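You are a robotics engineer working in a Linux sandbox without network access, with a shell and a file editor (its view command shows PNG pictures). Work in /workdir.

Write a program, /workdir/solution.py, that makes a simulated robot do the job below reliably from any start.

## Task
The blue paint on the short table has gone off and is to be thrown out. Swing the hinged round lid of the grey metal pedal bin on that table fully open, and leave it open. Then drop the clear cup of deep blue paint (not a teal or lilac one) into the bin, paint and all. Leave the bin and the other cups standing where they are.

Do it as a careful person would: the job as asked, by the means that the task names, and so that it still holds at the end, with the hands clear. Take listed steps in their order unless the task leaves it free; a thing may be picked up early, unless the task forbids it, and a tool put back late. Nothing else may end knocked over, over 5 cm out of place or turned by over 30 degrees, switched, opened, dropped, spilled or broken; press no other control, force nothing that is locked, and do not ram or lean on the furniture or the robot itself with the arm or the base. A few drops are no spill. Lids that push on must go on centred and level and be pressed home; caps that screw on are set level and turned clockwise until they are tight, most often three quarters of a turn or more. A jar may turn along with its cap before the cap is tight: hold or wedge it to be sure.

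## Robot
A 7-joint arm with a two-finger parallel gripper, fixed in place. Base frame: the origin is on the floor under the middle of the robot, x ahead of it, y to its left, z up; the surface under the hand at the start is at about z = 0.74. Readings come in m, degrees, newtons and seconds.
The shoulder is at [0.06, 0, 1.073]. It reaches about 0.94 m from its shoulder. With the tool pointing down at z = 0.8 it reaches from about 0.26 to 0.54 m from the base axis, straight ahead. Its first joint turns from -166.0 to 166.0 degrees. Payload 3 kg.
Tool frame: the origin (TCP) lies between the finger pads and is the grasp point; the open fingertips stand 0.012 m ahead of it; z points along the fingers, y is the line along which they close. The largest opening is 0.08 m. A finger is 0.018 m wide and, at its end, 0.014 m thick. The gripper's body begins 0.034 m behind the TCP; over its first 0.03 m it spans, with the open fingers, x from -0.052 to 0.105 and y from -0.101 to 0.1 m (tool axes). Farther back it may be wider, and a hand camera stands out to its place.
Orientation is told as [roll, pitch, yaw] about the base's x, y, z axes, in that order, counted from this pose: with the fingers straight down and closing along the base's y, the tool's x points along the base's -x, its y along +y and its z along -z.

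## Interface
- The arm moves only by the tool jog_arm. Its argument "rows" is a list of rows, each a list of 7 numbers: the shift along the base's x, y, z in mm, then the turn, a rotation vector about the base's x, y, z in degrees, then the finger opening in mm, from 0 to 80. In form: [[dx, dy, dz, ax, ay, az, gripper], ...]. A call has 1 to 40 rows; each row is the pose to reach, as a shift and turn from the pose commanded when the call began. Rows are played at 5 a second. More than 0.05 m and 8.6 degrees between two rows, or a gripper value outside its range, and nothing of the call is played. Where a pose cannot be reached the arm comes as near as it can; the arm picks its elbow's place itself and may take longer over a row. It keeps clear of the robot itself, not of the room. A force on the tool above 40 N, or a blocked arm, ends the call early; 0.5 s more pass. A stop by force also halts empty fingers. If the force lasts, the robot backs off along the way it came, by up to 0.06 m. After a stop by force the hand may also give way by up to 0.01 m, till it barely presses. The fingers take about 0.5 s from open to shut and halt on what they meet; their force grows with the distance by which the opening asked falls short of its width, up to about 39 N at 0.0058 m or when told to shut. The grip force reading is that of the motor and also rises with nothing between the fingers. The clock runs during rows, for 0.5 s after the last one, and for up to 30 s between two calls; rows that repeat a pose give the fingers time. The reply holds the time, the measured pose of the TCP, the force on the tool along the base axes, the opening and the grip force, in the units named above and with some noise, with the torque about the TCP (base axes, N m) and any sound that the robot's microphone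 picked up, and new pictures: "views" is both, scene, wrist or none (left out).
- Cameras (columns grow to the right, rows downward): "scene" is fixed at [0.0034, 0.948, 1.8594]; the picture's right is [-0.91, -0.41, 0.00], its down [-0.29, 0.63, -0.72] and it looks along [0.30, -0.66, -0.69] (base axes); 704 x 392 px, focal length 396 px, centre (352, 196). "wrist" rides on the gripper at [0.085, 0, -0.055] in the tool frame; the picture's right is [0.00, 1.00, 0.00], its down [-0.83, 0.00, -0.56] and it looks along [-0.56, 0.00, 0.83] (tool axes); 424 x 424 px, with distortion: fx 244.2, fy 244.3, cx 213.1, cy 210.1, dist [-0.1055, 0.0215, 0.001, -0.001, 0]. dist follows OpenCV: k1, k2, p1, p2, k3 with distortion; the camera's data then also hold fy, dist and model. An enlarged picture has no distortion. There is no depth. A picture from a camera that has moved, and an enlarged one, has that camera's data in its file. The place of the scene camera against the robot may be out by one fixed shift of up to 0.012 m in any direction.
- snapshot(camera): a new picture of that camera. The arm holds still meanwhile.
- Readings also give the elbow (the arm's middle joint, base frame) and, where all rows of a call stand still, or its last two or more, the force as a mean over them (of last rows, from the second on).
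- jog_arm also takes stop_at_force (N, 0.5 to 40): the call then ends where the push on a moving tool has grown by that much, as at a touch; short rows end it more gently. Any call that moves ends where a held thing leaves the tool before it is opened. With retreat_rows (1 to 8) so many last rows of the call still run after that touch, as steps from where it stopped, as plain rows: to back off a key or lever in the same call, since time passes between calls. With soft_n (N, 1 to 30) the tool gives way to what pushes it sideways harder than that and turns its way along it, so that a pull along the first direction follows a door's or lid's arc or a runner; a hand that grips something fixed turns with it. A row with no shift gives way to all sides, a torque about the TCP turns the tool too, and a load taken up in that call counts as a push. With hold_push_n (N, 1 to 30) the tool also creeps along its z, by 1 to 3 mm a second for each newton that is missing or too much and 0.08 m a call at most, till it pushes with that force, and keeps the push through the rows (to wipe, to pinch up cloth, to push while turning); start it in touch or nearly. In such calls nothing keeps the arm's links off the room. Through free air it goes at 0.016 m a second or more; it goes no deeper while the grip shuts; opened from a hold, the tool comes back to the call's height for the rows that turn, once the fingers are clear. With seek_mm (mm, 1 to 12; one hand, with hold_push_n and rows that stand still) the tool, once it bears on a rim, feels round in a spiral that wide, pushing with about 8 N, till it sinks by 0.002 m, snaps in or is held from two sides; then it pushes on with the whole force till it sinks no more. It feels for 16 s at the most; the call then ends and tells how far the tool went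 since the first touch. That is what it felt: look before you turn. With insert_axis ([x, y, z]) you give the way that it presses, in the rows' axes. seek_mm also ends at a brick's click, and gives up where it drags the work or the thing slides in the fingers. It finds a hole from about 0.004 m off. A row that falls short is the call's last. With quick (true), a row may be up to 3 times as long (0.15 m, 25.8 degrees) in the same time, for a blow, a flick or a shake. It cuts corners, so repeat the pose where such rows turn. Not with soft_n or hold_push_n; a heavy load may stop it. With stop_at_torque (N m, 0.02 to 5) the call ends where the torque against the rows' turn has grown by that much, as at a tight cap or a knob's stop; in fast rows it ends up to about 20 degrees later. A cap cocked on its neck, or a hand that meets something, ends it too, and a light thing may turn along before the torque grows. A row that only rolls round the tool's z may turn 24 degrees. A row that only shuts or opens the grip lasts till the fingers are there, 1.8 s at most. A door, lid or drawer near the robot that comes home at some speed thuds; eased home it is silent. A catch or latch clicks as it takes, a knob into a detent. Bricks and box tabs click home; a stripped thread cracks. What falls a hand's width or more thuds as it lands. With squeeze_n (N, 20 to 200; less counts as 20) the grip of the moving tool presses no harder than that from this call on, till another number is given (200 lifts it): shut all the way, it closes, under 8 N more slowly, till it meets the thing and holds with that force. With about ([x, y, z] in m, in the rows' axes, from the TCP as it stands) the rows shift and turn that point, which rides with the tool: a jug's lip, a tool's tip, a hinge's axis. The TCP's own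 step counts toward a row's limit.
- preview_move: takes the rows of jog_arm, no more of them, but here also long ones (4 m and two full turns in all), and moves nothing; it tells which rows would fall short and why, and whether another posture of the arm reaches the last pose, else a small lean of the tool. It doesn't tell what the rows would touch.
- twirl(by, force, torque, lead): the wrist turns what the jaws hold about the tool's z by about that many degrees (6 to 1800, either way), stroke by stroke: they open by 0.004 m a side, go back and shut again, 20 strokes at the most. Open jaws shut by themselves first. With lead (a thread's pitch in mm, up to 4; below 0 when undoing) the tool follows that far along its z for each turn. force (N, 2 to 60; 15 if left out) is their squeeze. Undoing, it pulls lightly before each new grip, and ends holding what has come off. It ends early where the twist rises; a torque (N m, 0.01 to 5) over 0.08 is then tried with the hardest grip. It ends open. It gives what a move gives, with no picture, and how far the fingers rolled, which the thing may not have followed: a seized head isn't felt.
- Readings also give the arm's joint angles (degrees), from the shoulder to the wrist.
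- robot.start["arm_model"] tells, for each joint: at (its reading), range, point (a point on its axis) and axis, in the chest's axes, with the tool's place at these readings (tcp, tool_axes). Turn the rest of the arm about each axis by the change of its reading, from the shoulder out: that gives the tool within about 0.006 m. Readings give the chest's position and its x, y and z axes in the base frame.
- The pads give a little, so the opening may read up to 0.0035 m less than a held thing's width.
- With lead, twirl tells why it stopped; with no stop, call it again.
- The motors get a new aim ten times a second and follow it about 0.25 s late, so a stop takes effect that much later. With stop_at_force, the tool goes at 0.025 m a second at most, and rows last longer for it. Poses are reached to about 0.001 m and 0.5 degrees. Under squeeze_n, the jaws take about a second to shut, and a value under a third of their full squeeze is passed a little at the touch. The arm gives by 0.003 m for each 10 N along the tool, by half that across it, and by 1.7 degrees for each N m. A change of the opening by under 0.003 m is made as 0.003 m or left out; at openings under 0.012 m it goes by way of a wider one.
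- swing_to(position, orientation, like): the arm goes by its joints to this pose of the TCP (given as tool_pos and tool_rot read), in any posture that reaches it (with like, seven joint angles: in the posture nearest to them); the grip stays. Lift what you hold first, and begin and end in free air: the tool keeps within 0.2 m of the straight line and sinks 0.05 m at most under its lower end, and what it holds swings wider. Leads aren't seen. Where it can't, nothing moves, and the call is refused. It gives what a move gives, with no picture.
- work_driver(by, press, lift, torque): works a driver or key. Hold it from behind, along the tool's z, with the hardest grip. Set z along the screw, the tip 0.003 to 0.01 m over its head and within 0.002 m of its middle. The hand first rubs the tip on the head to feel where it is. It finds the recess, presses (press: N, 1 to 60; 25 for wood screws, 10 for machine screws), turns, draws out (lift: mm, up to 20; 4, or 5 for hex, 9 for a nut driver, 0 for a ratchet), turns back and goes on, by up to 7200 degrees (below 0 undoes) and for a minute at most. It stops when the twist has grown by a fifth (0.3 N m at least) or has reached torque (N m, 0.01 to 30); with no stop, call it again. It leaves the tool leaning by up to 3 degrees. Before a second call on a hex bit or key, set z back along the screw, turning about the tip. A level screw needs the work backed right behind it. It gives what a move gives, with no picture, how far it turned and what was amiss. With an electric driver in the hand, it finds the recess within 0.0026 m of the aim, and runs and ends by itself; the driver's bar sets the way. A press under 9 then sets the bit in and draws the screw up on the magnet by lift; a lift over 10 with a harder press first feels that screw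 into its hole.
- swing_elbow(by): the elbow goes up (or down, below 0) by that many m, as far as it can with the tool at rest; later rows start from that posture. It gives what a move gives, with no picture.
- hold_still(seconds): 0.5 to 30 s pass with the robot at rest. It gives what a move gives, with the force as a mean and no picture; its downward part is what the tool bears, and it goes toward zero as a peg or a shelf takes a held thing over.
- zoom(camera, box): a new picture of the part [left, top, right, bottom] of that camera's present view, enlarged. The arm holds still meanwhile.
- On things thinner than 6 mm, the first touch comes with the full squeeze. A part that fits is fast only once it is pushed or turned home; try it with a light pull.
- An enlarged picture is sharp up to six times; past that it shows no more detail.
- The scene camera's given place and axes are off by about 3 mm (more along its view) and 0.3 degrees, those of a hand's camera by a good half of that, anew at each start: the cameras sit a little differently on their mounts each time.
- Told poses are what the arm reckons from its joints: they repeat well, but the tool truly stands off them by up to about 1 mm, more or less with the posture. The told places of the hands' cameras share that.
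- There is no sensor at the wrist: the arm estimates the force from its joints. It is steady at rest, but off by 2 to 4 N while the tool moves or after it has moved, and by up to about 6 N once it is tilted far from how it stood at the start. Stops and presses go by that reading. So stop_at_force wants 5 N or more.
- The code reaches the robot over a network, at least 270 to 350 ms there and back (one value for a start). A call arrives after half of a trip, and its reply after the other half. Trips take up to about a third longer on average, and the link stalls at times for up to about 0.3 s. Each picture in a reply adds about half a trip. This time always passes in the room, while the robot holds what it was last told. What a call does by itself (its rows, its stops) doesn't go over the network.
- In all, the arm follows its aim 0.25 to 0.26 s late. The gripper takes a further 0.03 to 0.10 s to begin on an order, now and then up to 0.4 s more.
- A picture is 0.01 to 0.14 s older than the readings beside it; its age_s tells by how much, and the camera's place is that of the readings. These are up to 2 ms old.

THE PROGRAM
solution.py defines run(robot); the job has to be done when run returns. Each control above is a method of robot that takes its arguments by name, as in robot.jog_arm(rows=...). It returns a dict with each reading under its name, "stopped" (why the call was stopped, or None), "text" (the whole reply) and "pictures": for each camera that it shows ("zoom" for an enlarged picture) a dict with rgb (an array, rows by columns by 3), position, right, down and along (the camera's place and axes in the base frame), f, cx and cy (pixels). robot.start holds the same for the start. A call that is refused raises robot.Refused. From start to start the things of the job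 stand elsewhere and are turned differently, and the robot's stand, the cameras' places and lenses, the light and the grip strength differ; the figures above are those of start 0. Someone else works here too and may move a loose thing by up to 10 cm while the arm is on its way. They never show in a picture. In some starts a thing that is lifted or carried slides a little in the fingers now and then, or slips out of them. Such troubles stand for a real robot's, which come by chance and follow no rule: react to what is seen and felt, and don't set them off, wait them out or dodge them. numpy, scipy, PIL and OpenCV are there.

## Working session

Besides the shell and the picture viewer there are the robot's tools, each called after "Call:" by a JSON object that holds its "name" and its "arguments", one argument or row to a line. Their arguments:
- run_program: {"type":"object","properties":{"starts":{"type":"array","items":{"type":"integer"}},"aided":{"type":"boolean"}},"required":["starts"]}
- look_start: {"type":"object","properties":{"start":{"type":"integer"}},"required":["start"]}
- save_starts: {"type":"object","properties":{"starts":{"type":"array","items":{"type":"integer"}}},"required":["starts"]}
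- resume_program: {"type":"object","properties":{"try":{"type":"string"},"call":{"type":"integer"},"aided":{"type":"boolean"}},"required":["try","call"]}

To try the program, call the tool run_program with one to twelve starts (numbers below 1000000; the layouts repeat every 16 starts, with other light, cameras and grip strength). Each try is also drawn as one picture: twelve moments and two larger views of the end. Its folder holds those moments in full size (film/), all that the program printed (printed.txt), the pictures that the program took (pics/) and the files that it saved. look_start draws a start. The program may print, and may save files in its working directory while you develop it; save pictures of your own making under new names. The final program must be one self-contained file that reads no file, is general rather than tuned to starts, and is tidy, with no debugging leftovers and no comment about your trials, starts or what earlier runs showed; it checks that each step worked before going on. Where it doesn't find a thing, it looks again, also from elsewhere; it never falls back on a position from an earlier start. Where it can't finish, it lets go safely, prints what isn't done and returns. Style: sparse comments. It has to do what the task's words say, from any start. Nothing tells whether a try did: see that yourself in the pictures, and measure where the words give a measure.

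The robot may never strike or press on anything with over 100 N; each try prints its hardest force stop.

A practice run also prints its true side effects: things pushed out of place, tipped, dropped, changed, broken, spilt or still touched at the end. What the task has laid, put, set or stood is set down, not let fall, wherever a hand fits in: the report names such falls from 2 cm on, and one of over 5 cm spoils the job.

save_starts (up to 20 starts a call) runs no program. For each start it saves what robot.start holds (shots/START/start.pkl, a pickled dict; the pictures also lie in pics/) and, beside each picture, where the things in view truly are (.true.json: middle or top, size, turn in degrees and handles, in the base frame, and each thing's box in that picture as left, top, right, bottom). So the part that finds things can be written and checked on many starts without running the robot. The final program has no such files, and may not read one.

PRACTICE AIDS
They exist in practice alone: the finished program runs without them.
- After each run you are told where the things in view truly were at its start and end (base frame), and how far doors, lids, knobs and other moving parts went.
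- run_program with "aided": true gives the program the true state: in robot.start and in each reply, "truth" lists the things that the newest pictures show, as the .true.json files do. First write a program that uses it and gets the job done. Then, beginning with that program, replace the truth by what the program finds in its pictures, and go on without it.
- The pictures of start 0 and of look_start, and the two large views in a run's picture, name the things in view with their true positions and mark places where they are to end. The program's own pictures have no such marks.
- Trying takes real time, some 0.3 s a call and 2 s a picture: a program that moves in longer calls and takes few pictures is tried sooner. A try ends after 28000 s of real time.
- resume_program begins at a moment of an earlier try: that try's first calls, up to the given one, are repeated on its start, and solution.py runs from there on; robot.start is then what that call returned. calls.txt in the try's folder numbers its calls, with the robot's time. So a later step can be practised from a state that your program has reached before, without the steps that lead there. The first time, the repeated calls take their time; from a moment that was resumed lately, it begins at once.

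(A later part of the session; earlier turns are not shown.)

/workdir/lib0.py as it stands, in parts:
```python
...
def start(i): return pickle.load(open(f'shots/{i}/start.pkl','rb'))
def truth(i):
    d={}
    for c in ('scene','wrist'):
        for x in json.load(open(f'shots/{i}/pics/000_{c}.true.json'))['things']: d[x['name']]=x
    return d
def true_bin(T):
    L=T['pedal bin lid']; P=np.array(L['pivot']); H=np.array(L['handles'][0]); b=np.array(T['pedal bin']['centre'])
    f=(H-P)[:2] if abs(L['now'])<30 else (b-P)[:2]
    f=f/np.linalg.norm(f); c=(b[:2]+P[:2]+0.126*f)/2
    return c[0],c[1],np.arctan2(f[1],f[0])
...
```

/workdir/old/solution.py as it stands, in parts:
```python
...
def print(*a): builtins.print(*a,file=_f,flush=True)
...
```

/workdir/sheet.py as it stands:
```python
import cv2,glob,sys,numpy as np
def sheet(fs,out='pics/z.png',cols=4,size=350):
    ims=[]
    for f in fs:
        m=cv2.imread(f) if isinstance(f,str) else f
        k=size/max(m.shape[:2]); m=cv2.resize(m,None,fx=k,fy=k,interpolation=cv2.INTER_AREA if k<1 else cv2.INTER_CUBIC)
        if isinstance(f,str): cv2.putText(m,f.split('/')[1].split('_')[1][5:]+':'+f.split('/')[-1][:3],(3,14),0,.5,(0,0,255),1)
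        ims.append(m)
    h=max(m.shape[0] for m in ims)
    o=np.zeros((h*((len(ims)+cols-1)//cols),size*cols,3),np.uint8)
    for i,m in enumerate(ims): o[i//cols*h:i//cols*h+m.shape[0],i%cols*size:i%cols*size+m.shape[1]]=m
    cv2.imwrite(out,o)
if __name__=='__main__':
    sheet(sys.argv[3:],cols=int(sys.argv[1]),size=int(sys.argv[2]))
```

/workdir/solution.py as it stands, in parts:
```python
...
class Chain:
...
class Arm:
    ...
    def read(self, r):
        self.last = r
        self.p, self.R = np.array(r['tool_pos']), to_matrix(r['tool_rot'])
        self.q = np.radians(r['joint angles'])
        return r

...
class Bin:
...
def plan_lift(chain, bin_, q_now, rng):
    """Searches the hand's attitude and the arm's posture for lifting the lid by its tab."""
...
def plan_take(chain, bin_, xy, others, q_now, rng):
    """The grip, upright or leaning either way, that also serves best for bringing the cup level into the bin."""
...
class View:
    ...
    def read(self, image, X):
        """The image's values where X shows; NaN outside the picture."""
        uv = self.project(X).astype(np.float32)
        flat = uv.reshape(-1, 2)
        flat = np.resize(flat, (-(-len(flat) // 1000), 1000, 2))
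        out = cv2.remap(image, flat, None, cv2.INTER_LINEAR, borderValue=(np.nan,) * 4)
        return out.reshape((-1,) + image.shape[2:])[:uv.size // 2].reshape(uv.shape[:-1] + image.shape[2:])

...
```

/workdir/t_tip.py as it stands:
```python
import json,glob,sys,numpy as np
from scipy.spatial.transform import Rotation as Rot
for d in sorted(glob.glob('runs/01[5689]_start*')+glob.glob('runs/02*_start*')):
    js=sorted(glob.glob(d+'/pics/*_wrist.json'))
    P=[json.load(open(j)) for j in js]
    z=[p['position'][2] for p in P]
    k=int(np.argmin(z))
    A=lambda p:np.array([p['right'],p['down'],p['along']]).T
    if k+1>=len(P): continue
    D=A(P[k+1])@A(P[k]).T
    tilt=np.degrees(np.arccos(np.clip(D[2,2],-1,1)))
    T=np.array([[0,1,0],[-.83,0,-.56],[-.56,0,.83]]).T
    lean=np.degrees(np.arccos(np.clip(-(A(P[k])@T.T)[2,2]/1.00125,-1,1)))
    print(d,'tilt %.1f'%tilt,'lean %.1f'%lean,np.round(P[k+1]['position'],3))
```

Call:
{"name": "run_program", "arguments": {
  "starts": [144,132,133,134,136,138,124,125,126,127,129,135],
  "aided": false
}}

```text
start 144: the program ran to its end; ended at 117 s after 42 calls; force stops 0; side effects: none; picture: runs/019_start144/film.png
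truly, at the start (base frame, m): pedal bin lid middle [0.286, 0.48, 1.103], turned to -0.0 degrees (shut 0.0, open 94.0); paint cup middle [0.055, 0.437, 0.783], turned -32.0 degrees; pedal bin middle [0.285, 0.479, 0.912], turned 149.0 degrees
truly, at the end (base frame, m): pedal bin lid middle [0.208, 0.353, 1.214], turned to 94.0 degrees (shut 0.0, open 94.0); paint cup middle [0.275, 0.476, 0.807], turned -53.0 degrees; pedal bin middle [0.285, 0.479, 0.912], turned 149.0 degrees
truly, parts that move: pedal bin lid turns from 0 (shut) to 94 (open) degrees: -0 at the start, -0 to 94 on the way, 94 at the end; pedal turns from 0 (shut) to 6 (open) degrees: -0 at the start, -0 to -0 on the way, -0 at the end
Done: the lid stands open at 94 degrees and the blue cup is in the bin.

start 132: the program ran to its end; ended at 110 s after 45 calls; force stops 0; side effects: none; picture: runs/019_start132/film.png
truly, at the start (base frame, m): pedal bin lid middle [0.394, 0.73, 1.103], turned to -0.0 degrees (shut 0.0, open 94.0); paint cup middle [0.228, 0.421, 0.783], turned 5.0 degrees; pedal bin middle [0.395, 0.73, 0.912], turned -91.0 degrees
truly, at the end (base frame, m): pedal bin lid middle [0.543, 0.728, 1.214], turned to 94.0 degrees (shut 0.0, open 94.0); paint cup middle [0.389, 0.722, 0.807], turned 94.0 degrees; pedal bin middle [0.395, 0.729, 0.912], turned -90.0 degrees
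truly, parts that move: pedal bin lid turns from 0 (shut) to 94 (open) degrees: -0 at the start, -0 to 94 on the way, 94 at the end; pedal turns from 0 (shut) to 6 (open) degrees: -0 at the start, -0 to -0 on the way, -0 at the end
Done: the lid stands open at 93 degrees and the blue cup is in the bin.

start 133: the program ran to its end; ended at 106 s after 43 calls; force stops 0; side effects: none; picture: runs/019_start133/film.png
truly, at the start (base frame, m): pedal bin lid middle [0.411, 0.755, 1.103], turned to -0.0 degrees (shut 0.0, open 94.0); paint cup middle [0.176, 0.611, 0.783], turned -109.0 degrees; pedal bin middle [0.412, 0.754, 0.912], turned -122.0 degrees
truly, at the end (base frame, m): pedal bin lid middle [0.537, 0.675, 1.214], turned to 94.0 degrees (shut 0.0, open 94.0); paint cup middle [0.385, 0.746, 0.807], turned -121.0 degrees; pedal bin middle [0.412, 0.754, 0.912], turned -122.0 degrees
truly, parts that move: pedal bin lid turns from 0 (shut) to 94 (open) degrees: -0 at the start, -0 to 94 on the way, 94 at the end; pedal turns from 0 (shut) to 6 (open) degrees: -0 at the start, -0 to -0 on the way, -0 at the end
Done: the lid stands open at 93 degrees and the blue cup is in the bin.

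start 134: the program ran to its end; ended at 112 s after 46 calls; force stops 0; side effects: none; picture: runs/019_start134/film.png
truly, at the start (base frame, m): pedal bin lid middle [0.407, 0.473, 1.103], turned to -0.0 degrees (shut 0.0, open 94.0); paint cup middle [0.127, 0.435, 0.783], turned 159.0 degrees; pedal bin middle [0.406, 0.473, 0.912], turned 90.0 degrees
truly, at the end (base frame, m): pedal bin lid middle [0.258, 0.473, 1.214], turned to 94.0 degrees (shut 0.0, open 94.0); paint cup middle [0.416, 0.464, 0.807], turned -2.0 degrees; pedal bin middle [0.406, 0.473, 0.912], turned 90.0 degrees
truly, parts that move: pedal bin lid turns from 0 (shut) to 94 (open) degrees: -0 at the start, -0 to 94 on the way, 94 at the end; pedal turns from 0 (shut) to 6 (open) degrees: -0 at the start, -0 to -0 on the way, -0 at the end
Done: the lid stands open at 94 degrees and the blue cup is in the bin.

start 136: the program ran to its end; ended at 135 s after 51 calls; force stops 0; side effects: none; picture: runs/019_start136/film.png
truly, at the start (base frame, m): pedal bin lid middle [0.463, 0.53, 1.103], turned to -0.0 degrees (shut 0.0, open 94.0); paint cup middle [0.212, 0.574, 0.783], turned 89.0 degrees; pedal bin middle [0.462, 0.53, 0.912], turned 74.0 degrees
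truly, at the end (base frame, m): pedal bin lid middle [0.32, 0.572, 1.214], turned to 94.0 degrees (shut 0.0, open 94.0); paint cup middle [0.46, 0.522, 0.807], turned -21.0 degrees; pedal bin middle [0.462, 0.53, 0.912], turned 74.0 degrees
truly, parts that move: pedal bin lid turns from 0 (shut) to 94 (open) degrees: -0 at the start, -0 to 94 on the way, 94 at the end; pedal turns from 0 (shut) to 6 (open) degrees: -0 at the start, -0 to -0 on the way, -0 at the end
Done: the lid stands open at 93 degrees and the blue cup is in the bin.

start 138: the program ran to its end; ended at 129 s after 45 calls; force stops 0; side effects: none; picture: runs/019_start138/film.png
truly, at the start (base frame, m): pedal bin lid middle [0.388, 0.511, 1.103], turned to -0.0 degrees (shut 0.0, open 94.0); paint cup middle [0.099, 0.45, 0.783], turned -153.0 degrees; pedal bin middle [0.387, 0.511, 0.912], turned 100.0 degrees
truly, at the end (base frame, m): pedal bin lid middle [0.241, 0.486, 1.214], turned to 94.0 degrees (shut 0.0, open 94.0); paint cup middle [0.4, 0.504, 0.807], turned 47.0 degrees; pedal bin middle [0.387, 0.511, 0.912], turned 100.0 degrees
truly, parts that move: pedal bin lid turns from 0 (shut) to 94 (open) degrees: -0 at the start, -0 to 94 on the way, 94 at the end; pedal turns from 0 (shut) to 6 (open) degrees: -0 at the start, -0 to -0 on the way, -0 at the end
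Done: the lid stands open at 94 degrees and the blue cup is in the bin.

start 124: the program ran to its end; ended at 101 s after 43 calls; force stops 0; side effects: none; picture: runs/019_start124/film.png
truly, at the start (base frame, m): pedal bin lid middle [0.5, 0.527, 1.103], turned to -0.0 degrees (shut 0.0, open 94.0); paint cup middle [0.163, 0.291, 0.783], turned 84.0 degrees; pedal bin middle [0.501, 0.527, 0.912], turned -86.0 degrees
truly, at the end (base frame, m): pedal bin lid middle [0.649, 0.537, 1.214], turned to 94.0 degrees (shut 0.0, open 94.0); paint cup middle [0.497, 0.533, 0.807], turned 150.0 degrees; pedal bin middle [0.501, 0.527, 0.912], turned -86.0 degrees
truly, parts that move: pedal bin lid turns from 0 (shut) to 94 (open) degrees: -0 at the start, -0 to 94 on the way, 94 at the end; pedal turns from 0 (shut) to 6 (open) degrees: -0 at the start, -0 to -0 on the way, -0 at the end
Done: the lid stands open at 92 degrees and the blue cup is in the bin.

start 125: the program ran to its end; ended at 107 s after 44 calls; force stops 0; side effects: none; picture: runs/019_start125/film.png
truly, at the start (base frame, m): pedal bin lid middle [0.337, 0.711, 1.103], turned to -0.0 degrees (shut 0.0, open 94.0); paint cup middle [0.031, 0.428, 0.783], turned 135.0 degrees; pedal bin middle [0.338, 0.711, 0.912], turned -98.0 degrees
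truly, at the end (base frame, m): pedal bin lid middle [0.485, 0.69, 1.214], turned to 94.0 degrees (shut 0.0, open 94.0); paint cup middle [0.332, 0.703, 0.807], turned 161.0 degrees; pedal bin middle [0.338, 0.711, 0.912], turned -98.0 degrees
truly, parts that move: pedal bin lid turns from 0 (shut) to 94 (open) degrees: -0 at the start, -0 to 94 on the way, 94 at the end; pedal turns from 0 (shut) to 6 (open) degrees: -0 at the start, -0 to -0 on the way, -0 at the end
Done: the lid stands open at 94 degrees and the blue cup is in the bin.

start 126: the program ran to its end; ended at 100 s after 42 calls; force stops 0; side effects: none; picture: runs/019_start126/film.png
truly, at the start (base frame, m): pedal bin lid middle [0.41, 0.436, 1.103], turned to -0.0 degrees (shut 0.0, open 94.0); paint cup middle [0.108, 0.378, 0.783], turned 149.0 degrees; pedal bin middle [0.411, 0.436, 0.912], turned -110.0 degrees
truly, at the end (base frame, m): pedal bin lid middle [0.551, 0.386, 1.214], turned to 94.0 degrees (shut 0.0, open 94.0); paint cup middle [0.401, 0.443, 0.807], turned 106.0 degrees; pedal bin middle [0.411, 0.435, 0.912], turned -109.0 degrees
truly, parts that move: pedal bin lid turns from 0 (shut) to 94 (open) degrees: -0 at the start, -0 to 94 on the way, 94 at the end; pedal turns from 0 (shut) to 6 (open) degrees: -0 at the start, -0 to -0 on the way, -0 at the end
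Done: the lid stands open at 94 degrees and the blue cup is in the bin.

start 127: the program ran to its end; ended at 100 s after 41 calls; force stops 0; side effects: none; picture: runs/019_start127/film.png
truly, at the start (base frame, m): pedal bin lid middle [0.636, 0.127, 1.103], turned to -0.0 degrees (shut 0.0, open 94.0); paint cup middle [0.257, 0.252, 0.783], turned -133.0 degrees; pedal bin middle [0.636, 0.126, 0.912], turned 177.0 degrees
truly, at the end (base frame, m): pedal bin lid middle [0.628, -0.022, 1.214], turned to 94.0 degrees (shut 0.0, open 94.0); paint cup middle [0.625, 0.133, 0.807], turned -141.0 degrees; pedal bin middle [0.636, 0.126, 0.912], turned 177.0 degrees
truly, parts that move: pedal bin lid turns from 0 (shut) to 94 (open) degrees: -0 at the start, -0 to 94 on the way, 94 at the end; pedal turns from 0 (shut) to 6 (open) degrees: -0 at the start, -0 to -0 on the way, -0 at the end
Done: the lid stands open at 93 degrees and the blue cup is in the bin.

start 129: the program ran to its end; ended at 106 s after 44 calls; force stops 0; side effects: none; picture: runs/019_start129/film.png
truly, at the start (base frame, m): pedal bin lid middle [0.491, 0.418, 1.103], turned to -0.0 degrees (shut 0.0, open 94.0); paint cup middle [0.125, 0.335, 0.783], turned -117.0 degrees; pedal bin middle [0.491, 0.419, 0.912], turned 23.0 degrees
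truly, at the end (base frame, m): pedal bin lid middle [0.434, 0.556, 1.214], turned to 94.0 degrees (shut 0.0, open 94.0); paint cup middle [0.509, 0.431, 0.807], turned 143.0 degrees; pedal bin middle [0.491, 0.419, 0.912], turned 23.0 degrees
truly, parts that move: pedal bin lid turns from 0 (shut) to 94 (open) degrees: -0 at the start, -0 to 94 on the way, 94 at the end; pedal turns from 0 (shut) to 6 (open) degrees: -0 at the start, -0 to -0 on the way, -0 at the end
Done: the lid stands open at 94 degrees and the blue cup is in the bin.

start 135: the program ran to its end; ended at 111 s after 47 calls; force stops 0; side effects: none; picture: runs/019_start135/film.png
truly, at the start (base frame, m): pedal bin lid middle [0.316, 0.418, 1.103], turned to -0.0 degrees (shut 0.0, open 94.0); paint cup middle [0.083, 0.364, 0.783], turned 129.0 degrees; pedal bin middle [0.317, 0.418, 0.912], turned -85.0 degrees
truly, at the end (base frame, m): pedal bin lid middle [0.464, 0.43, 1.214], turned to 94.0 degrees (shut 0.0, open 94.0); paint cup middle [0.308, 0.413, 0.807], turned 136.0 degrees; pedal bin middle [0.317, 0.418, 0.912], turned -85.0 degrees
truly, parts that move: pedal bin lid turns from 0 (shut) to 94 (open) degrees: -0 at the start, -0 to 94 on the way, 94 at the end; pedal turns from 0 (shut) to 6 (open) degrees: -0 at the start, -0 to -0 on the way, -0 at the end
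Done: the lid stands open at 93 degrees and the blue cup is in the bin.
```

```bash
cd /workdir && cp solution.py old/solution_v3.py && awk '{printf "%s:%s:%s  ", $1,$2,$4} END {print ""}' runs/019_start136/calls.txt; awk '{printf "%s:%s:%s  ", $1,$2,$4} END {print ""}' runs/019_start135/calls.txt; python3 sheet.py 5 260 $(ls runs/019_start136/pics/*.png | grep -v 000_); cp pics/z.png pics/z1.png; fs=""; for d in runs/019_start*; do fs="$fs $(ls $d/pics/*wrist.png | tail -2 | head -1)"; done; python3 sheet.py 4 330 $fs; python3 t_tip.py | tail -12
```

```text
1:4.0:swing_to  2:7.2:swing_to  3:10.6:swing_to  4:12.0:swing_to  5:12.3:snapshot  6:13.4:zoom  7:17.7:jog_arm  8:20.1:swing_to  9:21.7:swing_to  10:22.9:swing_to  11:23.9:jog_arm  12:24.2:snapshot  13:29.1:jog_arm  14:45.3:jog_arm  15:49.2:jog_arm  16:52.2:jog_arm  17:54.4:jog_arm  18:61.8:swing_to  19:62.1:snapshot  20:62.6:zoom  21:65.8:swing_to  22:67.8:swing_to  23:70.6:swing_to  24:70.9:snapshot  25:71.4:zoom  26:80.1:swing_to  27:82.1:swing_to  28:84.4:swing_to  29:87.3:jog_arm  30:87.7:snapshot  31:88.1:zoom  32:89.4:jog_arm  33:93.0:jog_arm  34:93.3:snapshot  35:95.9:jog_arm  36:98.9:jog_arm  37:104.3:jog_arm  38:109.9:jog_arm  39:114.7:jog_arm  40:115.0:snapshot  41:119.3:jog_arm  42:121.3:jog_arm  43:122.7:jog_arm  44:125.3:swing_to  45:128.6:swing_to  46:130.5:swing_to  47:130.8:snapshot  48:131.3:zoom  49:133.4:swing_to  50:133.8:snapshot  51:134.3:zoom  
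1:4.1:swing_to  2:6.0:swing_to  3:7.3:swing_to  4:7.7:snapshot  5:8.9:zoom  6:13.6:jog_arm  7:16.9:swing_to  8:19.2:swing_to  9:21.0:swing_to  10:22.1:jog_arm  11:22.4:snapshot  12:26.6:jog_arm  13:42.5:jog_arm  14:47.1:jog_arm  15:50.1:jog_arm  16:52.3:jog_arm  17:55.0:swing_to  18:55.3:snapshot  19:55.8:zoom  20:56.6:snapshot  21:60.1:swing_to  22:60.4:snapshot  23:60.9:zoom  24:65.6:swing_to  25:68.2:swing_to  26:70.0:swing_to  27:72.2:jog_arm  28:72.5:snapshot  29:73.0:zoom  30:75.0:jog_arm  31:78.7:jog_arm  32:79.0:snapshot  33:81.8:jog_arm  34:84.8:jog_arm  35:88.6:jog_arm  36:91.8:jog_arm  37:95.4:jog_arm  38:95.8:snapshot  39:101.0:jog_arm  40:103.0:jog_arm  41:104.7:jog_arm  42:106.7:swing_to  43:107.0:snapshot  44:107.6:zoom  45:110.2:swing_to  46:110.5:snapshot  47:111.0:zoom  
runs/019_start124 tilt 0.7 lean 18.8 [0.557 0.512 1.275]
runs/019_start125 tilt 2.3 lean 11.4 [0.394 0.736 1.263]
runs/019_start126 tilt 1.8 lean 2.2 [0.351 0.379 1.251]
runs/019_start127 tilt 1.1 lean 16.9 [0.627 0.074 1.271]
runs/019_start129 tilt 1.7 lean 11.6 [0.433 0.461 1.26 ]
runs/019_start132 tilt 4.5 lean 12.0 [0.429 0.763 1.267]
runs/019_start133 tilt 8.2 lean 11.7 [0.436 0.766 1.268]
runs/019_start134 tilt 7.3 lean 11.4 [0.378 0.487 1.27 ]
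runs/019_start135 tilt 1.8 lean 18.3 [0.357 0.385 1.275]
runs/019_start136 tilt 5.3 lean 12.7 [0.398 0.496 1.266]
runs/019_start138 tilt 11.5 lean 11.4 [0.36  0.492 1.273]
runs/019_start144 tilt 4.0 lean 16.8 [0.274 0.447 1.274]
```

View /workdir/pics/z1.png

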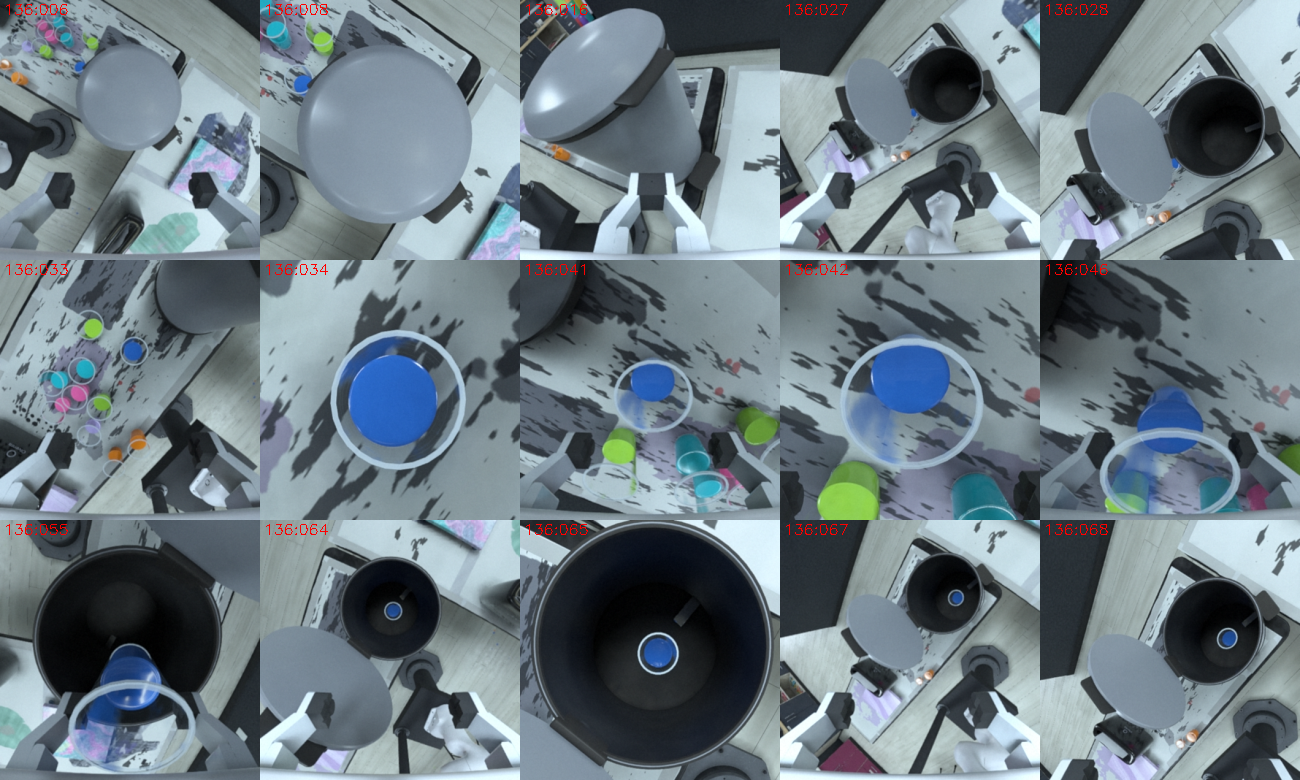

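View /workdir/pics/z.png

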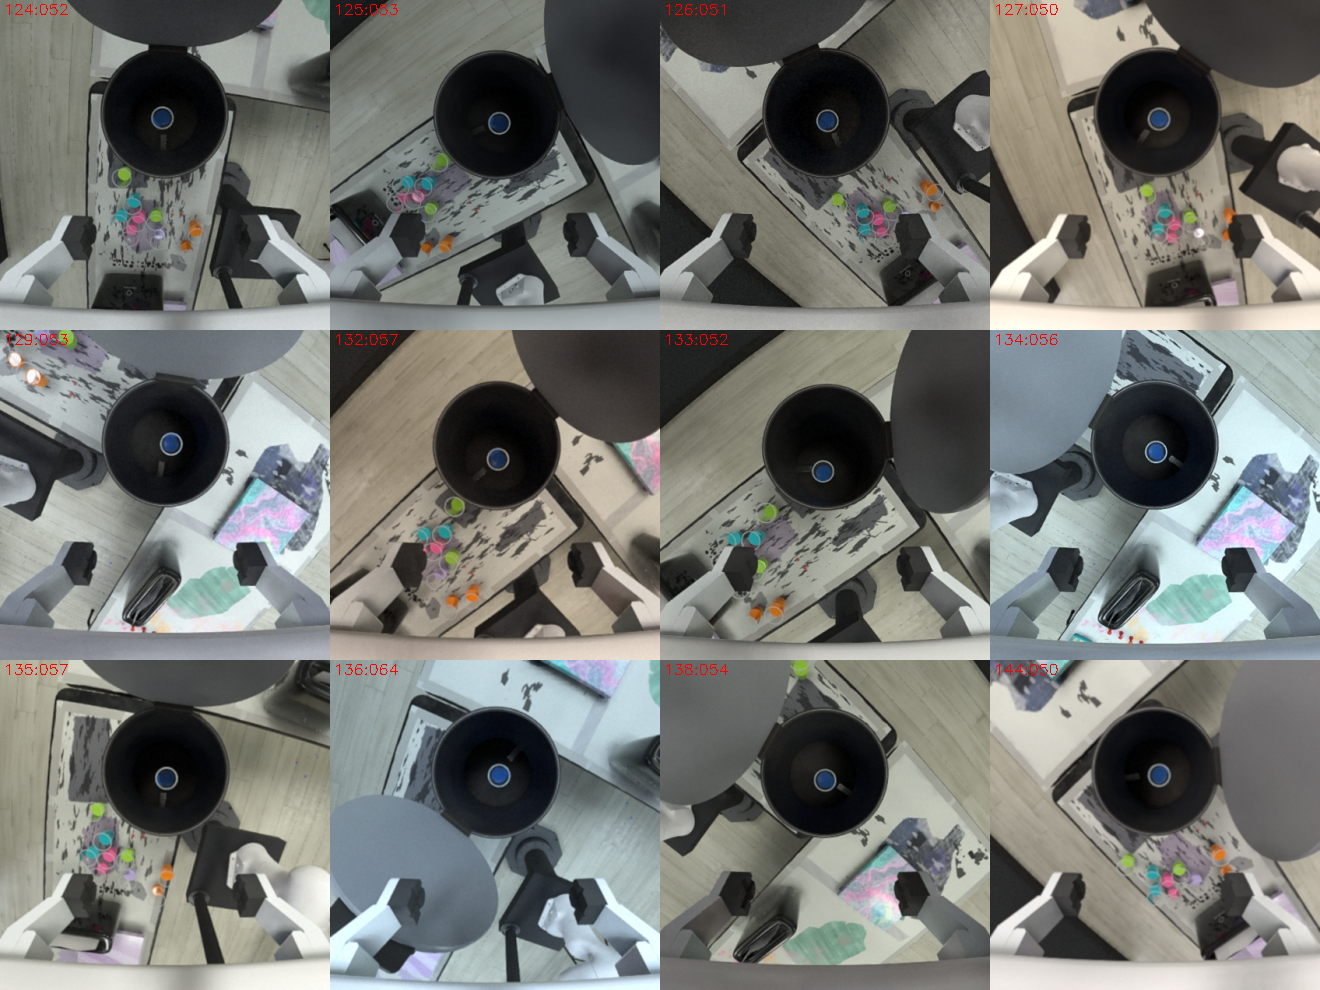

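Call:
{"name": "run_program", "arguments": {
  "starts": [5010,20483,77785,130011,250000,333338,401926,515157,640020,777768,850007,999997],
  "aided": false
}}

```text
start 5010: the program ran to its end; ended at 104 s after 42 calls; force stops 0; side effects: none; picture: runs/020_start5010/film.png
truly, at the start (base frame, m): pedal bin lid middle [0.454, 0.58, 1.103], turned to -0.0 degrees (shut 0.0, open 94.0); paint cup middle [0.096, 0.452, 0.783], turned -8.0 degrees; pedal bin middle [0.455, 0.58, 0.912], turned -91.0 degrees
truly, at the end (base frame, m): pedal bin lid middle [0.603, 0.578, 1.214], turned to 94.0 degrees (shut 0.0, open 94.0); paint cup middle [0.446, 0.6, 0.807], turned -20.0 degrees; pedal bin middle [0.455, 0.58, 0.912], turned -91.0 degrees
truly, parts that move: pedal bin lid turns from 0 (shut) to 94 (open) degrees: -0 at the start, -0 to 94 on the way, 94 at the end; pedal turns from 0 (shut) to 6 (open) degrees: -0 at the start, -0 to -0 on the way, -0 at the end
Done: the lid stands open at 94 degrees and the blue cup is in the bin.

start 20483: the program ran to its end; ended at 103 s after 41 calls; force stops 0; side effects: none; picture: runs/020_start20483/film.png
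truly, at the start (base frame, m): pedal bin lid middle [0.71, 0.19, 1.103], turned to -0.0 degrees (shut 0.0, open 94.0); paint cup middle [0.233, 0.295, 0.783], turned 164.0 degrees; pedal bin middle [0.71, 0.191, 0.912], turned 9.0 degrees
truly, at the end (base frame, m): pedal bin lid middle [0.688, 0.338, 1.214], turned to 94.0 degrees (shut 0.0, open 94.0); paint cup middle [0.698, 0.179, 0.807], turned 31.0 degrees; pedal bin middle [0.709, 0.191, 0.912], turned 8.0 degrees
truly, parts that move: pedal bin lid turns from 0 (shut) to 94 (open) degrees: -0 at the start, -0 to 94 on the way, 94 at the end; pedal turns from 0 (shut) to 6 (open) degrees: -0 at the start, -0 to -0 on the way, -0 at the end
Done: the lid stands open at 94 degrees and the blue cup is in the bin.

start 77785: the program ran to its end; ended at 103 s after 42 calls; force stops 0; side effects: none; picture: runs/020_start77785/film.png
truly, at the start (base frame, m): pedal bin lid middle [0.439, 0.521, 1.103], turned to -0.0 degrees (shut 0.0, open 94.0); paint cup middle [0.161, 0.45, 0.783], turned -37.0 degrees; pedal bin middle [0.44, 0.521, 0.912], turned -114.0 degrees
truly, at the end (base frame, m): pedal bin lid middle [0.575, 0.461, 1.214], turned to 94.0 degrees (shut 0.0, open 94.0); paint cup middle [0.428, 0.522, 0.807], turned -76.0 degrees; pedal bin middle [0.44, 0.521, 0.912], turned -114.0 degrees
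truly, parts that move: pedal bin lid turns from 0 (shut) to 94 (open) degrees: -0 at the start, -0 to 94 on the way, 94 at the end; pedal turns from 0 (shut) to 6 (open) degrees: -0 at the start, -0 to -0 on the way, -0 at the end
Done: the lid stands open at 94 degrees and the blue cup is in the bin.

start 130011: the program ran to its end; ended at 100 s after 42 calls; force stops 0; side effects: none; picture: runs/020_start130011/film.png
truly, at the start (base frame, m): pedal bin lid middle [0.339, 0.457, 1.103], turned to -0.0 degrees (shut 0.0, open 94.0); paint cup middle [-0.01, 0.423, 0.783], turned -148.0 degrees; pedal bin middle [0.34, 0.457, 0.912], turned -108.0 degrees
truly, at the end (base frame, m): pedal bin lid middle [0.481, 0.411, 1.214], turned to 94.0 degrees (shut 0.0, open 94.0); paint cup middle [0.344, 0.461, 0.807], turned 99.0 degrees; pedal bin middle [0.34, 0.457, 0.912], turned -108.0 degrees
truly, parts that move: pedal bin lid turns from 0 (shut) to 94 (open) degrees: -0 at the start, -0 to 94 on the way, 94 at the end; pedal turns from 0 (shut) to 6 (open) degrees: -0 at the start, -0 to -0 on the way, -0 at the end
Done: the lid stands open at 94 degrees and the blue cup is in the bin.

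start 250000: the program ran to its end; ended at 127 s after 46 calls; force stops 0; side effects: none; picture: runs/020_start250000/film.png
truly, at the start (base frame, m): pedal bin lid middle [0.286, 0.48, 1.103], turned to -0.0 degrees (shut 0.0, open 94.0); paint cup middle [0.055, 0.437, 0.783], turned -32.0 degrees; pedal bin middle [0.285, 0.479, 0.912], turned 149.0 degrees
truly, at the end (base frame, m): pedal bin lid middle [0.208, 0.353, 1.214], turned to 94.0 degrees (shut 0.0, open 94.0); paint cup middle [0.251, 0.482, 0.807], turned -78.0 degrees; pedal bin middle [0.285, 0.479, 0.912], turned 149.0 degrees
truly, parts that move: pedal bin lid turns from 0 (shut) to 94 (open) degrees: -0 at the start, -0 to 94 on the way, 94 at the end; pedal turns from 0 (shut) to 6 (open) degrees: -0 at the start, -0 to -0 on the way, -0 at the end
Done: the lid stands open at 94 degrees and the blue cup is in the bin.

start 333338: the program ran to its end; ended at 122 s after 45 calls; force stops 0; side effects: none; picture: runs/020_start333338/film.png
truly, at the start (base frame, m): pedal bin lid middle [0.388, 0.511, 1.103], turned to -0.0 degrees (shut 0.0, open 94.0); paint cup middle [0.099, 0.45, 0.783], turned -153.0 degrees; pedal bin middle [0.387, 0.511, 0.912], turned 100.0 degrees
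truly, at the end (base frame, m): pedal bin lid middle [0.241, 0.486, 1.214], turned to 94.0 degrees (shut 0.0, open 94.0); paint cup middle [0.411, 0.549, 0.807], turned 42.0 degrees; pedal bin middle [0.387, 0.511, 0.912], turned 100.0 degrees
truly, parts that move: pedal bin lid turns from 0 (shut) to 94 (open) degrees: -0 at the start, -0 to 94 on the way, 94 at the end; pedal turns from 0 (shut) to 6 (open) degrees: -0 at the start, -0 to -0 on the way, -0 at the end
Done: the lid stands open at 94 degrees and the blue cup is in the bin.

start 401926: the program ran to its end; ended at 111 s after 46 calls; force stops 0; side effects: none; picture: runs/020_start401926/film.png
truly, at the start (base frame, m): pedal bin lid middle [0.407, 0.473, 1.103], turned to -0.0 degrees (shut 0.0, open 94.0); paint cup middle [0.127, 0.435, 0.783], turned 159.0 degrees; pedal bin middle [0.406, 0.473, 0.912], turned 90.0 degrees
truly, at the end (base frame, m): pedal bin lid middle [0.258, 0.473, 1.214], turned to 94.0 degrees (shut 0.0, open 94.0); paint cup middle [0.414, 0.43, 0.807], turned -83.0 degrees; pedal bin middle [0.406, 0.473, 0.912], turned 90.0 degrees
truly, parts that move: pedal bin lid turns from 0 (shut) to 94 (open) degrees: -0 at the start, -0 to 94 on the way, 94 at the end; pedal turns from 0 (shut) to 6 (open) degrees: -0 at the start, -0 to -0 on the way, -0 at the end
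Done: the lid stands open at 94 degrees and the blue cup is in the bin.

start 515157: the program ran to its end; ended at 103 s after 42 calls; force stops 0; side effects: none; picture: runs/020_start515157/film.png
truly, at the start (base frame, m): pedal bin lid middle [0.411, 0.755, 1.103], turned to -0.0 degrees (shut 0.0, open 94.0); paint cup middle [0.176, 0.611, 0.783], turned -109.0 degrees; pedal bin middle [0.412, 0.754, 0.912], turned -122.0 degrees
truly, at the end (base frame, m): pedal bin lid middle [0.537, 0.675, 1.214], turned to 94.0 degrees (shut 0.0, open 94.0); paint cup middle [0.405, 0.74, 0.807], turned -51.0 degrees; pedal bin middle [0.412, 0.754, 0.912], turned -122.0 degrees
truly, parts that move: pedal bin lid turns from 0 (shut) to 94 (open) degrees: -0 at the start, -0 to 94 on the way, 94 at the end; pedal turns from 0 (shut) to 6 (open) degrees: -0 at the start, -0 to -0 on the way, -0 at the end
Done: the lid stands open at 94 degrees and the blue cup is in the bin.

start 640020: the program ran to its end; ended at 102 s after 42 calls; force stops 0; side effects: none; picture: runs/020_start640020/film.png
truly, at the start (base frame, m): pedal bin lid middle [0.394, 0.73, 1.103], turned to -0.0 degrees (shut 0.0, open 94.0); paint cup middle [0.228, 0.421, 0.783], turned 5.0 degrees; pedal bin middle [0.395, 0.73, 0.912], turned -91.0 degrees
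truly, at the end (base frame, m): pedal bin lid middle [0.543, 0.728, 1.214], turned to 94.0 degrees (shut 0.0, open 94.0); paint cup middle [0.405, 0.696, 0.807], turned 55.0 degrees; pedal bin middle [0.395, 0.73, 0.912], turned -91.0 degrees
truly, parts that move: pedal bin lid turns from 0 (shut) to 94 (open) degrees: -0 at the start, -0 to 94 on the way, 94 at the end; pedal turns from 0 (shut) to 6 (open) degrees: -0 at the start, -0 to -0 on the way, -0 at the end
Done: the lid stands open at 94 degrees and the blue cup is in the bin.

start 777768: the program ran to its end; ended at 123 s after 48 calls; force stops 0; side effects: none; picture: runs/020_start777768/film.png
truly, at the start (base frame, m): pedal bin lid middle [0.463, 0.53, 1.103], turned to -0.0 degrees (shut 0.0, open 94.0); paint cup middle [0.212, 0.574, 0.783], turned 89.0 degrees; pedal bin middle [0.462, 0.53, 0.912], turned 74.0 degrees
truly, at the end (base frame, m): pedal bin lid middle [0.32, 0.572, 1.214], turned to 94.0 degrees (shut 0.0, open 94.0); paint cup middle [0.48, 0.486, 0.807], turned -176.0 degrees; pedal bin middle [0.462, 0.53, 0.912], turned 74.0 degrees
truly, parts that move: pedal bin lid turns from 0 (shut) to 94 (open) degrees: -0 at the start, -0 to 94 on the way, 94 at the end; pedal turns from 0 (shut) to 6 (open) degrees: -0 at the start, -0 to -0 on the way, -0 at the end
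Done: the lid stands open at 93 degrees and the blue cup is in the bin.

start 850007: the program ran to its end; ended at 102 s after 42 calls; force stops 0; side effects: none; picture: runs/020_start850007/film.png
truly, at the start (base frame, m): pedal bin lid middle [0.316, 0.418, 1.103], turned to -0.0 degrees (shut 0.0, open 94.0); paint cup middle [0.083, 0.364, 0.783], turned 129.0 degrees; pedal bin middle [0.317, 0.418, 0.912], turned -85.0 degrees
truly, at the end (base frame, m): pedal bin lid middle [0.464, 0.43, 1.214], turned to 94.0 degrees (shut 0.0, open 94.0); paint cup middle [0.31, 0.422, 0.807], turned 102.0 degrees; pedal bin middle [0.317, 0.418, 0.912], turned -85.0 degrees
truly, parts that move: pedal bin lid turns from 0 (shut) to 94 (open) degrees: -0 at the start, -0 to 94 on the way, 94 at the end; pedal turns from 0 (shut) to 6 (open) degrees: -0 at the start, -0 to -0 on the way, -0 at the end
Done: the lid stands open at 94 degrees and the blue cup is in the bin.

start 999997: the program ran to its end; ended at 111 s after 46 calls; force stops 0; side effects: none; picture: runs/020_start999997/film.png
truly, at the start (base frame, m): pedal bin lid middle [0.337, 0.711, 1.103], turned to -0.0 degrees (shut 0.0, open 94.0); paint cup middle [0.031, 0.428, 0.783], turned 135.0 degrees; pedal bin middle [0.338, 0.711, 0.912], turned -98.0 degrees
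truly, at the end (base frame, m): pedal bin lid middle [0.484, 0.69, 1.214], turned to 94.0 degrees (shut 0.0, open 94.0); paint cup middle [0.337, 0.699, 0.807], turned -125.0 degrees; pedal bin middle [0.338, 0.711, 0.912], turned -98.0 degrees
truly, parts that move: pedal bin lid turns from 0 (shut) to 94 (open) degrees: -0 at the start, -0 to 94 on the way, 94 at the end; pedal turns from 0 (shut) to 6 (open) degrees: -0 at the start, -0 to -0 on the way, -0 at the end
Done: the lid stands open at 94 degrees and the blue cup is in the bin.
```

```bash
cd /workdir && fs=""; for d in runs/020_start*; do fs="$fs $(ls $d/pics/*wrist.png | tail -1)"; done; python3 sheet.py 4 330 $fs; cmp solution.py runs/020_start5010/solution.py && echo same; grep -n "open(\|truth\|pickle\|imwrite\|print(\|#" solution.py; python3 - <<'E'
import ast,re
s=open('/workdir/solution.py').read(); t=ast.parse(s)
names=[n.name for n in ast.walk(t) if isinstance(n,(ast.FunctionDef,ast.ClassDef))]
for n in t.body:
    if isinstance(n,ast.Assign): names+=[x.id for tg in n.targets for x in ast.walk(tg) if isinstance(x,ast.Name)]
print('unused:',[n for n in set(names) if len(re.findall(r'\b'+n+r'\b',s))<2])
E
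```

```text
same
116:# The bin, in m. Lid coordinates run from the hinge: outward, along the hinge, normal.
169:# Balls (x, y, z, radius) that cover the hand, in tool axes.
1068:        print(f'Done: the lid stands open at {np.degrees(job.bin.angle):.0f} degrees and the blue cup is in the bin.')
1070:        print(f'Not finished: {undone} ({trouble}).')
1074:            print(f'Could not move the hand clear ({refusal}).')
unused: []
```

View /workdir/pics/z.png

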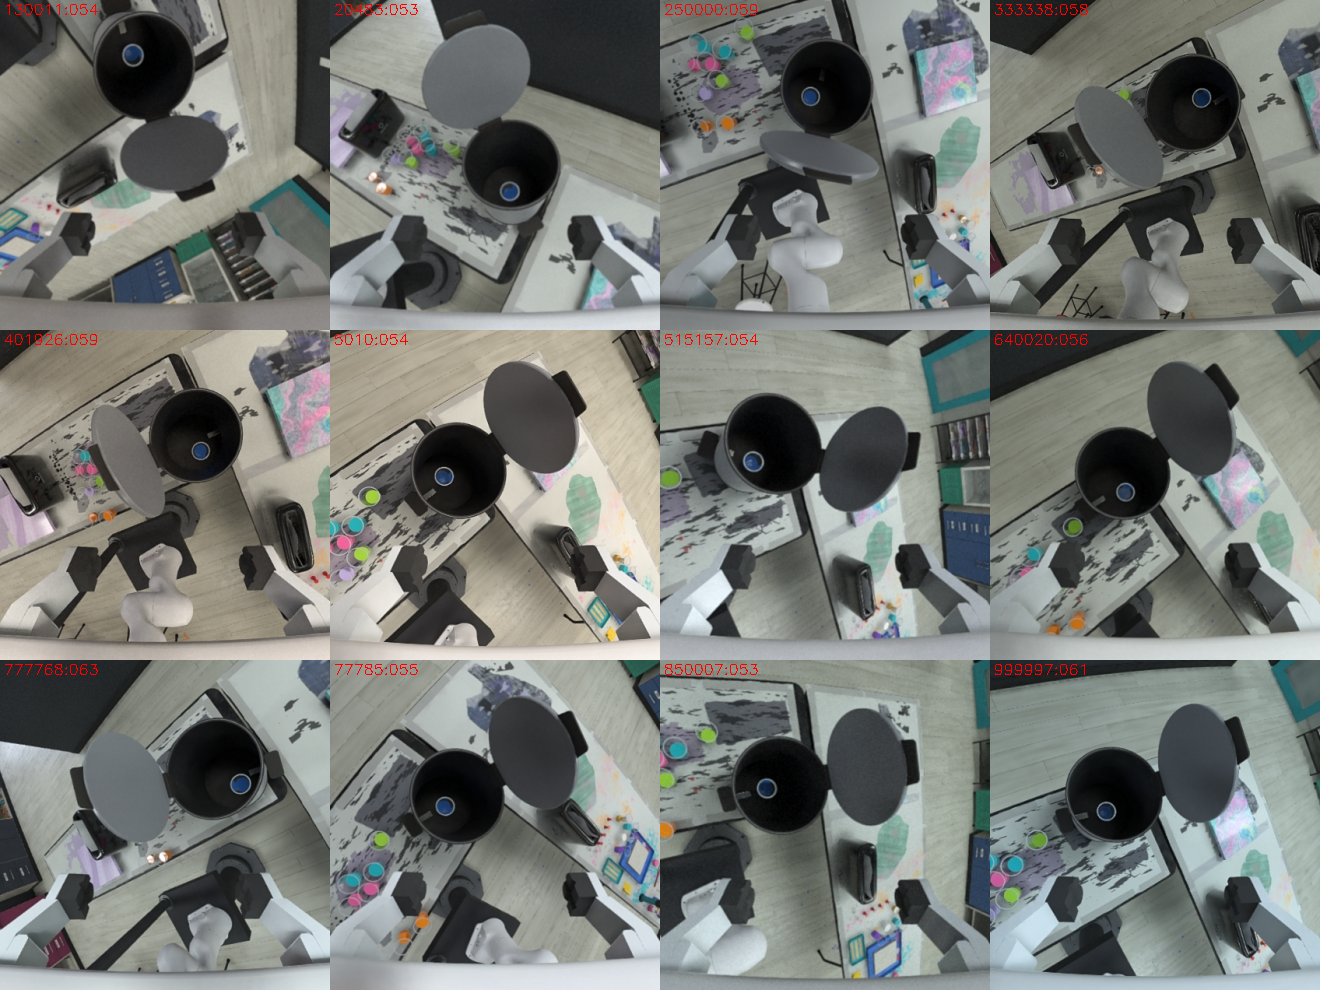

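```bash
cd /workdir && cat > t_gen.py <<'E'
import sys,time
from lib0 import *
import solution as S
rng0=np.random.default_rng(int(sys.argv[1]))
for n in range(30):
    i=int(rng0.integers(16)); T=truth(i)
    for j in (32,48,64):
        if 'paint cup' not in T or 'pedal bin lid' not in T or 'pedal bin' not in T: T={**truth(i+j),**T}
    ch=S.Chain(start(i)); x,y,yaw=true_bin(T); d=rng0.uniform(-.05,.05,2)
    yaw2=yaw+np.radians(rng0.uniform(-35,35))+np.pi*(rng0.random()<.3)
    b=S.Bin(x+d[0],y+d[1],yaw2); xy=np.array(T['paint cup']['centre'][:2])+d+rng0.uniform(-.03,.03,2)
    rng=np.random.default_rng(n); q0=np.radians(start(i)['joint angles'])
    cs=[]
    while len(cs)<5 and (not cs or cs[-1]>.3): cs.append(S.plan_lift(ch,b,q0,rng)[0])
    tab=b.hinge+.26*b.front
    b.angle=S.LID_OPEN; ct=[]
    while len(ct)<2 and (not ct or ct[-1]>1.2): ct.append(S.plan_take(ch,b,xy,np.zeros((0,2)),q0,rng)[0])
    rel=np.degrees(yaw2-np.arctan2(b.xy[1],b.xy[0]-.06))%360
    print('%2d r%.2f rel%4.0f tab%.2f lift%6.1f take%6.1f'%(i,np.linalg.norm(b.xy-[.06,0]),rel,np.linalg.norm(tab[:2]-[.06,0]),min(cs),min(ct)),flush=True)
E
(timeout 560 python3 t_gen.py 1 > /tmp/a.txt 2>&1 &  timeout 560 python3 t_gen.py 2 > /tmp/b.txt 2>&1; wait); cat /tmp/a.txt /tmp/b.txt | sort -k1n
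```

```text
 0 r0.53 rel   7 tab0.66 lift   1.5 take   1.0
 0 r0.55 rel 328 tab0.67 lift   0.2 take   5.0
 0 r0.56 rel  15 tab0.69 lift   1.0 take   1.3
 1 r0.57 rel 238 tab0.52 lift   0.0 take   0.8
 1 r0.59 rel 226 tab0.51 lift   0.1 take   0.4
 1 r0.61 rel 256 tab0.59 lift   0.0 take   0.4
 1 r0.65 rel 231 tab0.57 lift   0.0 take   0.3
 2 r0.71 rel 132 tab0.63 lift   0.1 take   0.3
 2 r0.72 rel 113 tab0.68 lift   0.1 take   0.4
 3 r0.67 rel 229 tab0.59 lift   0.1 take   0.4
 3 r0.69 rel  58 tab0.77 lift   0.1 take   0.4
 3 r0.70 rel 249 tab0.66 lift   0.1 take   0.4
 3 r0.70 rel 269 tab0.71 lift   0.0 take   0.4
 3 r0.72 rel 285 tab0.76 lift   0.1 take   0.7
 4 r0.76 rel 122 tab0.70 lift   0.1 take   0.6
 4 r0.76 rel 146 tab0.66 lift   0.2 take   0.6
 4 r0.81 rel 149 tab0.70 lift   7.4 take   0.7
 4 r0.81 rel 303 tab0.89 lift   1.2 take   1.9
 4 r0.82 rel 113 tab0.78 lift   0.1 take   0.9
 4 r0.83 rel  99 tab0.82 lift   0.1 take   1.0
 4 r0.83 rel 267 tab0.84 lift   0.2 take   1.0
 5 r0.78 rel  75 tab0.83 lift   0.1 take   0.6
 5 r0.87 rel 265 tab0.87 lift   0.1 take   1.6
 5 r0.87 rel 269 tab0.88 lift   0.1 take   1.7
 6 r0.57 rel  99 tab0.57 lift   0.1 take   0.2
 7 r0.45 rel 120 tab0.40 lift   0.1 take   0.6
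 7 r0.47 rel 280 tab0.51 lift   0.0 take   3.2
 7 r0.48 rel  99 tab0.47 lift   0.1 take   0.4
 7 r0.49 rel 157 tab0.37 lift   0.1 take   0.5
 7 r0.49 rel 164 tab0.36 lift   0.1 take   0.4
 7 r0.52 rel 122 tab0.46 lift   0.1 take   0.3
 8 r0.66 rel 257 tab0.65 lift   0.0 take   0.4
 8 r0.69 rel 141 tab0.59 lift   0.1 take   0.1
10 r0.60 rel 298 tab0.67 lift   0.0 take   0.8
10 r0.60 rel 339 tab0.73 lift   0.9 take   3.5
10 r0.61 rel 327 tab0.73 lift   0.1 take   3.1
10 r0.61 rel 344 tab0.74 lift   6.9 take   4.3
11 r0.48 rel 307 tab0.57 lift   0.0 take   1.3
11 r0.49 rel  89 tab0.51 lift   0.1 take   0.3
11 r0.51 rel 128 tab0.44 lift   0.1 take   0.2
11 r0.52 rel  96 tab0.52 lift   0.1 take   0.2
11 r0.55 rel 117 tab0.51 lift   0.1 take   0.2
11 r0.58 rel 121 tab0.52 lift   0.1 take   0.2
12 r0.63 rel 158 tab0.51 lift   0.1 take   0.9
12 r0.64 rel 151 tab0.53 lift   0.1 take   1.1
12 r0.67 rel 119 tab0.61 lift   0.1 take   0.8
12 r0.69 rel 136 tab0.60 lift   0.1 take   0.4
13 r0.73 rel  99 tab0.72 lift   0.1 take   0.3
13 r0.74 rel 100 tab0.73 lift   0.1 take   0.4
13 r0.75 rel  77 tab0.79 lift   0.1 take   0.4
13 r0.78 rel  76 tab0.82 lift   0.1 take   0.6
13 r0.78 rel 113 tab0.74 lift   0.1 take   0.6
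13 r0.79 rel  72 tab0.84 lift   0.1 take   0.7
13 r0.81 rel  71 tab0.86 lift   0.1 take   0.8
14 r0.52 rel  87 tab0.54 lift   0.1 take   0.4
14 r0.54 rel 119 tab0.49 lift   0.1 take   0.2
15 r0.54 rel 287 tab0.60 lift   0.0 take   0.6
15 r0.56 rel 239 tab0.50 lift   0.0 take   0.5
15 r0.57 rel  94 tab0.57 lift   0.0 take   0.5
15 r0.63 rel  56 tab0.71 lift   0.1 take   0.3
```

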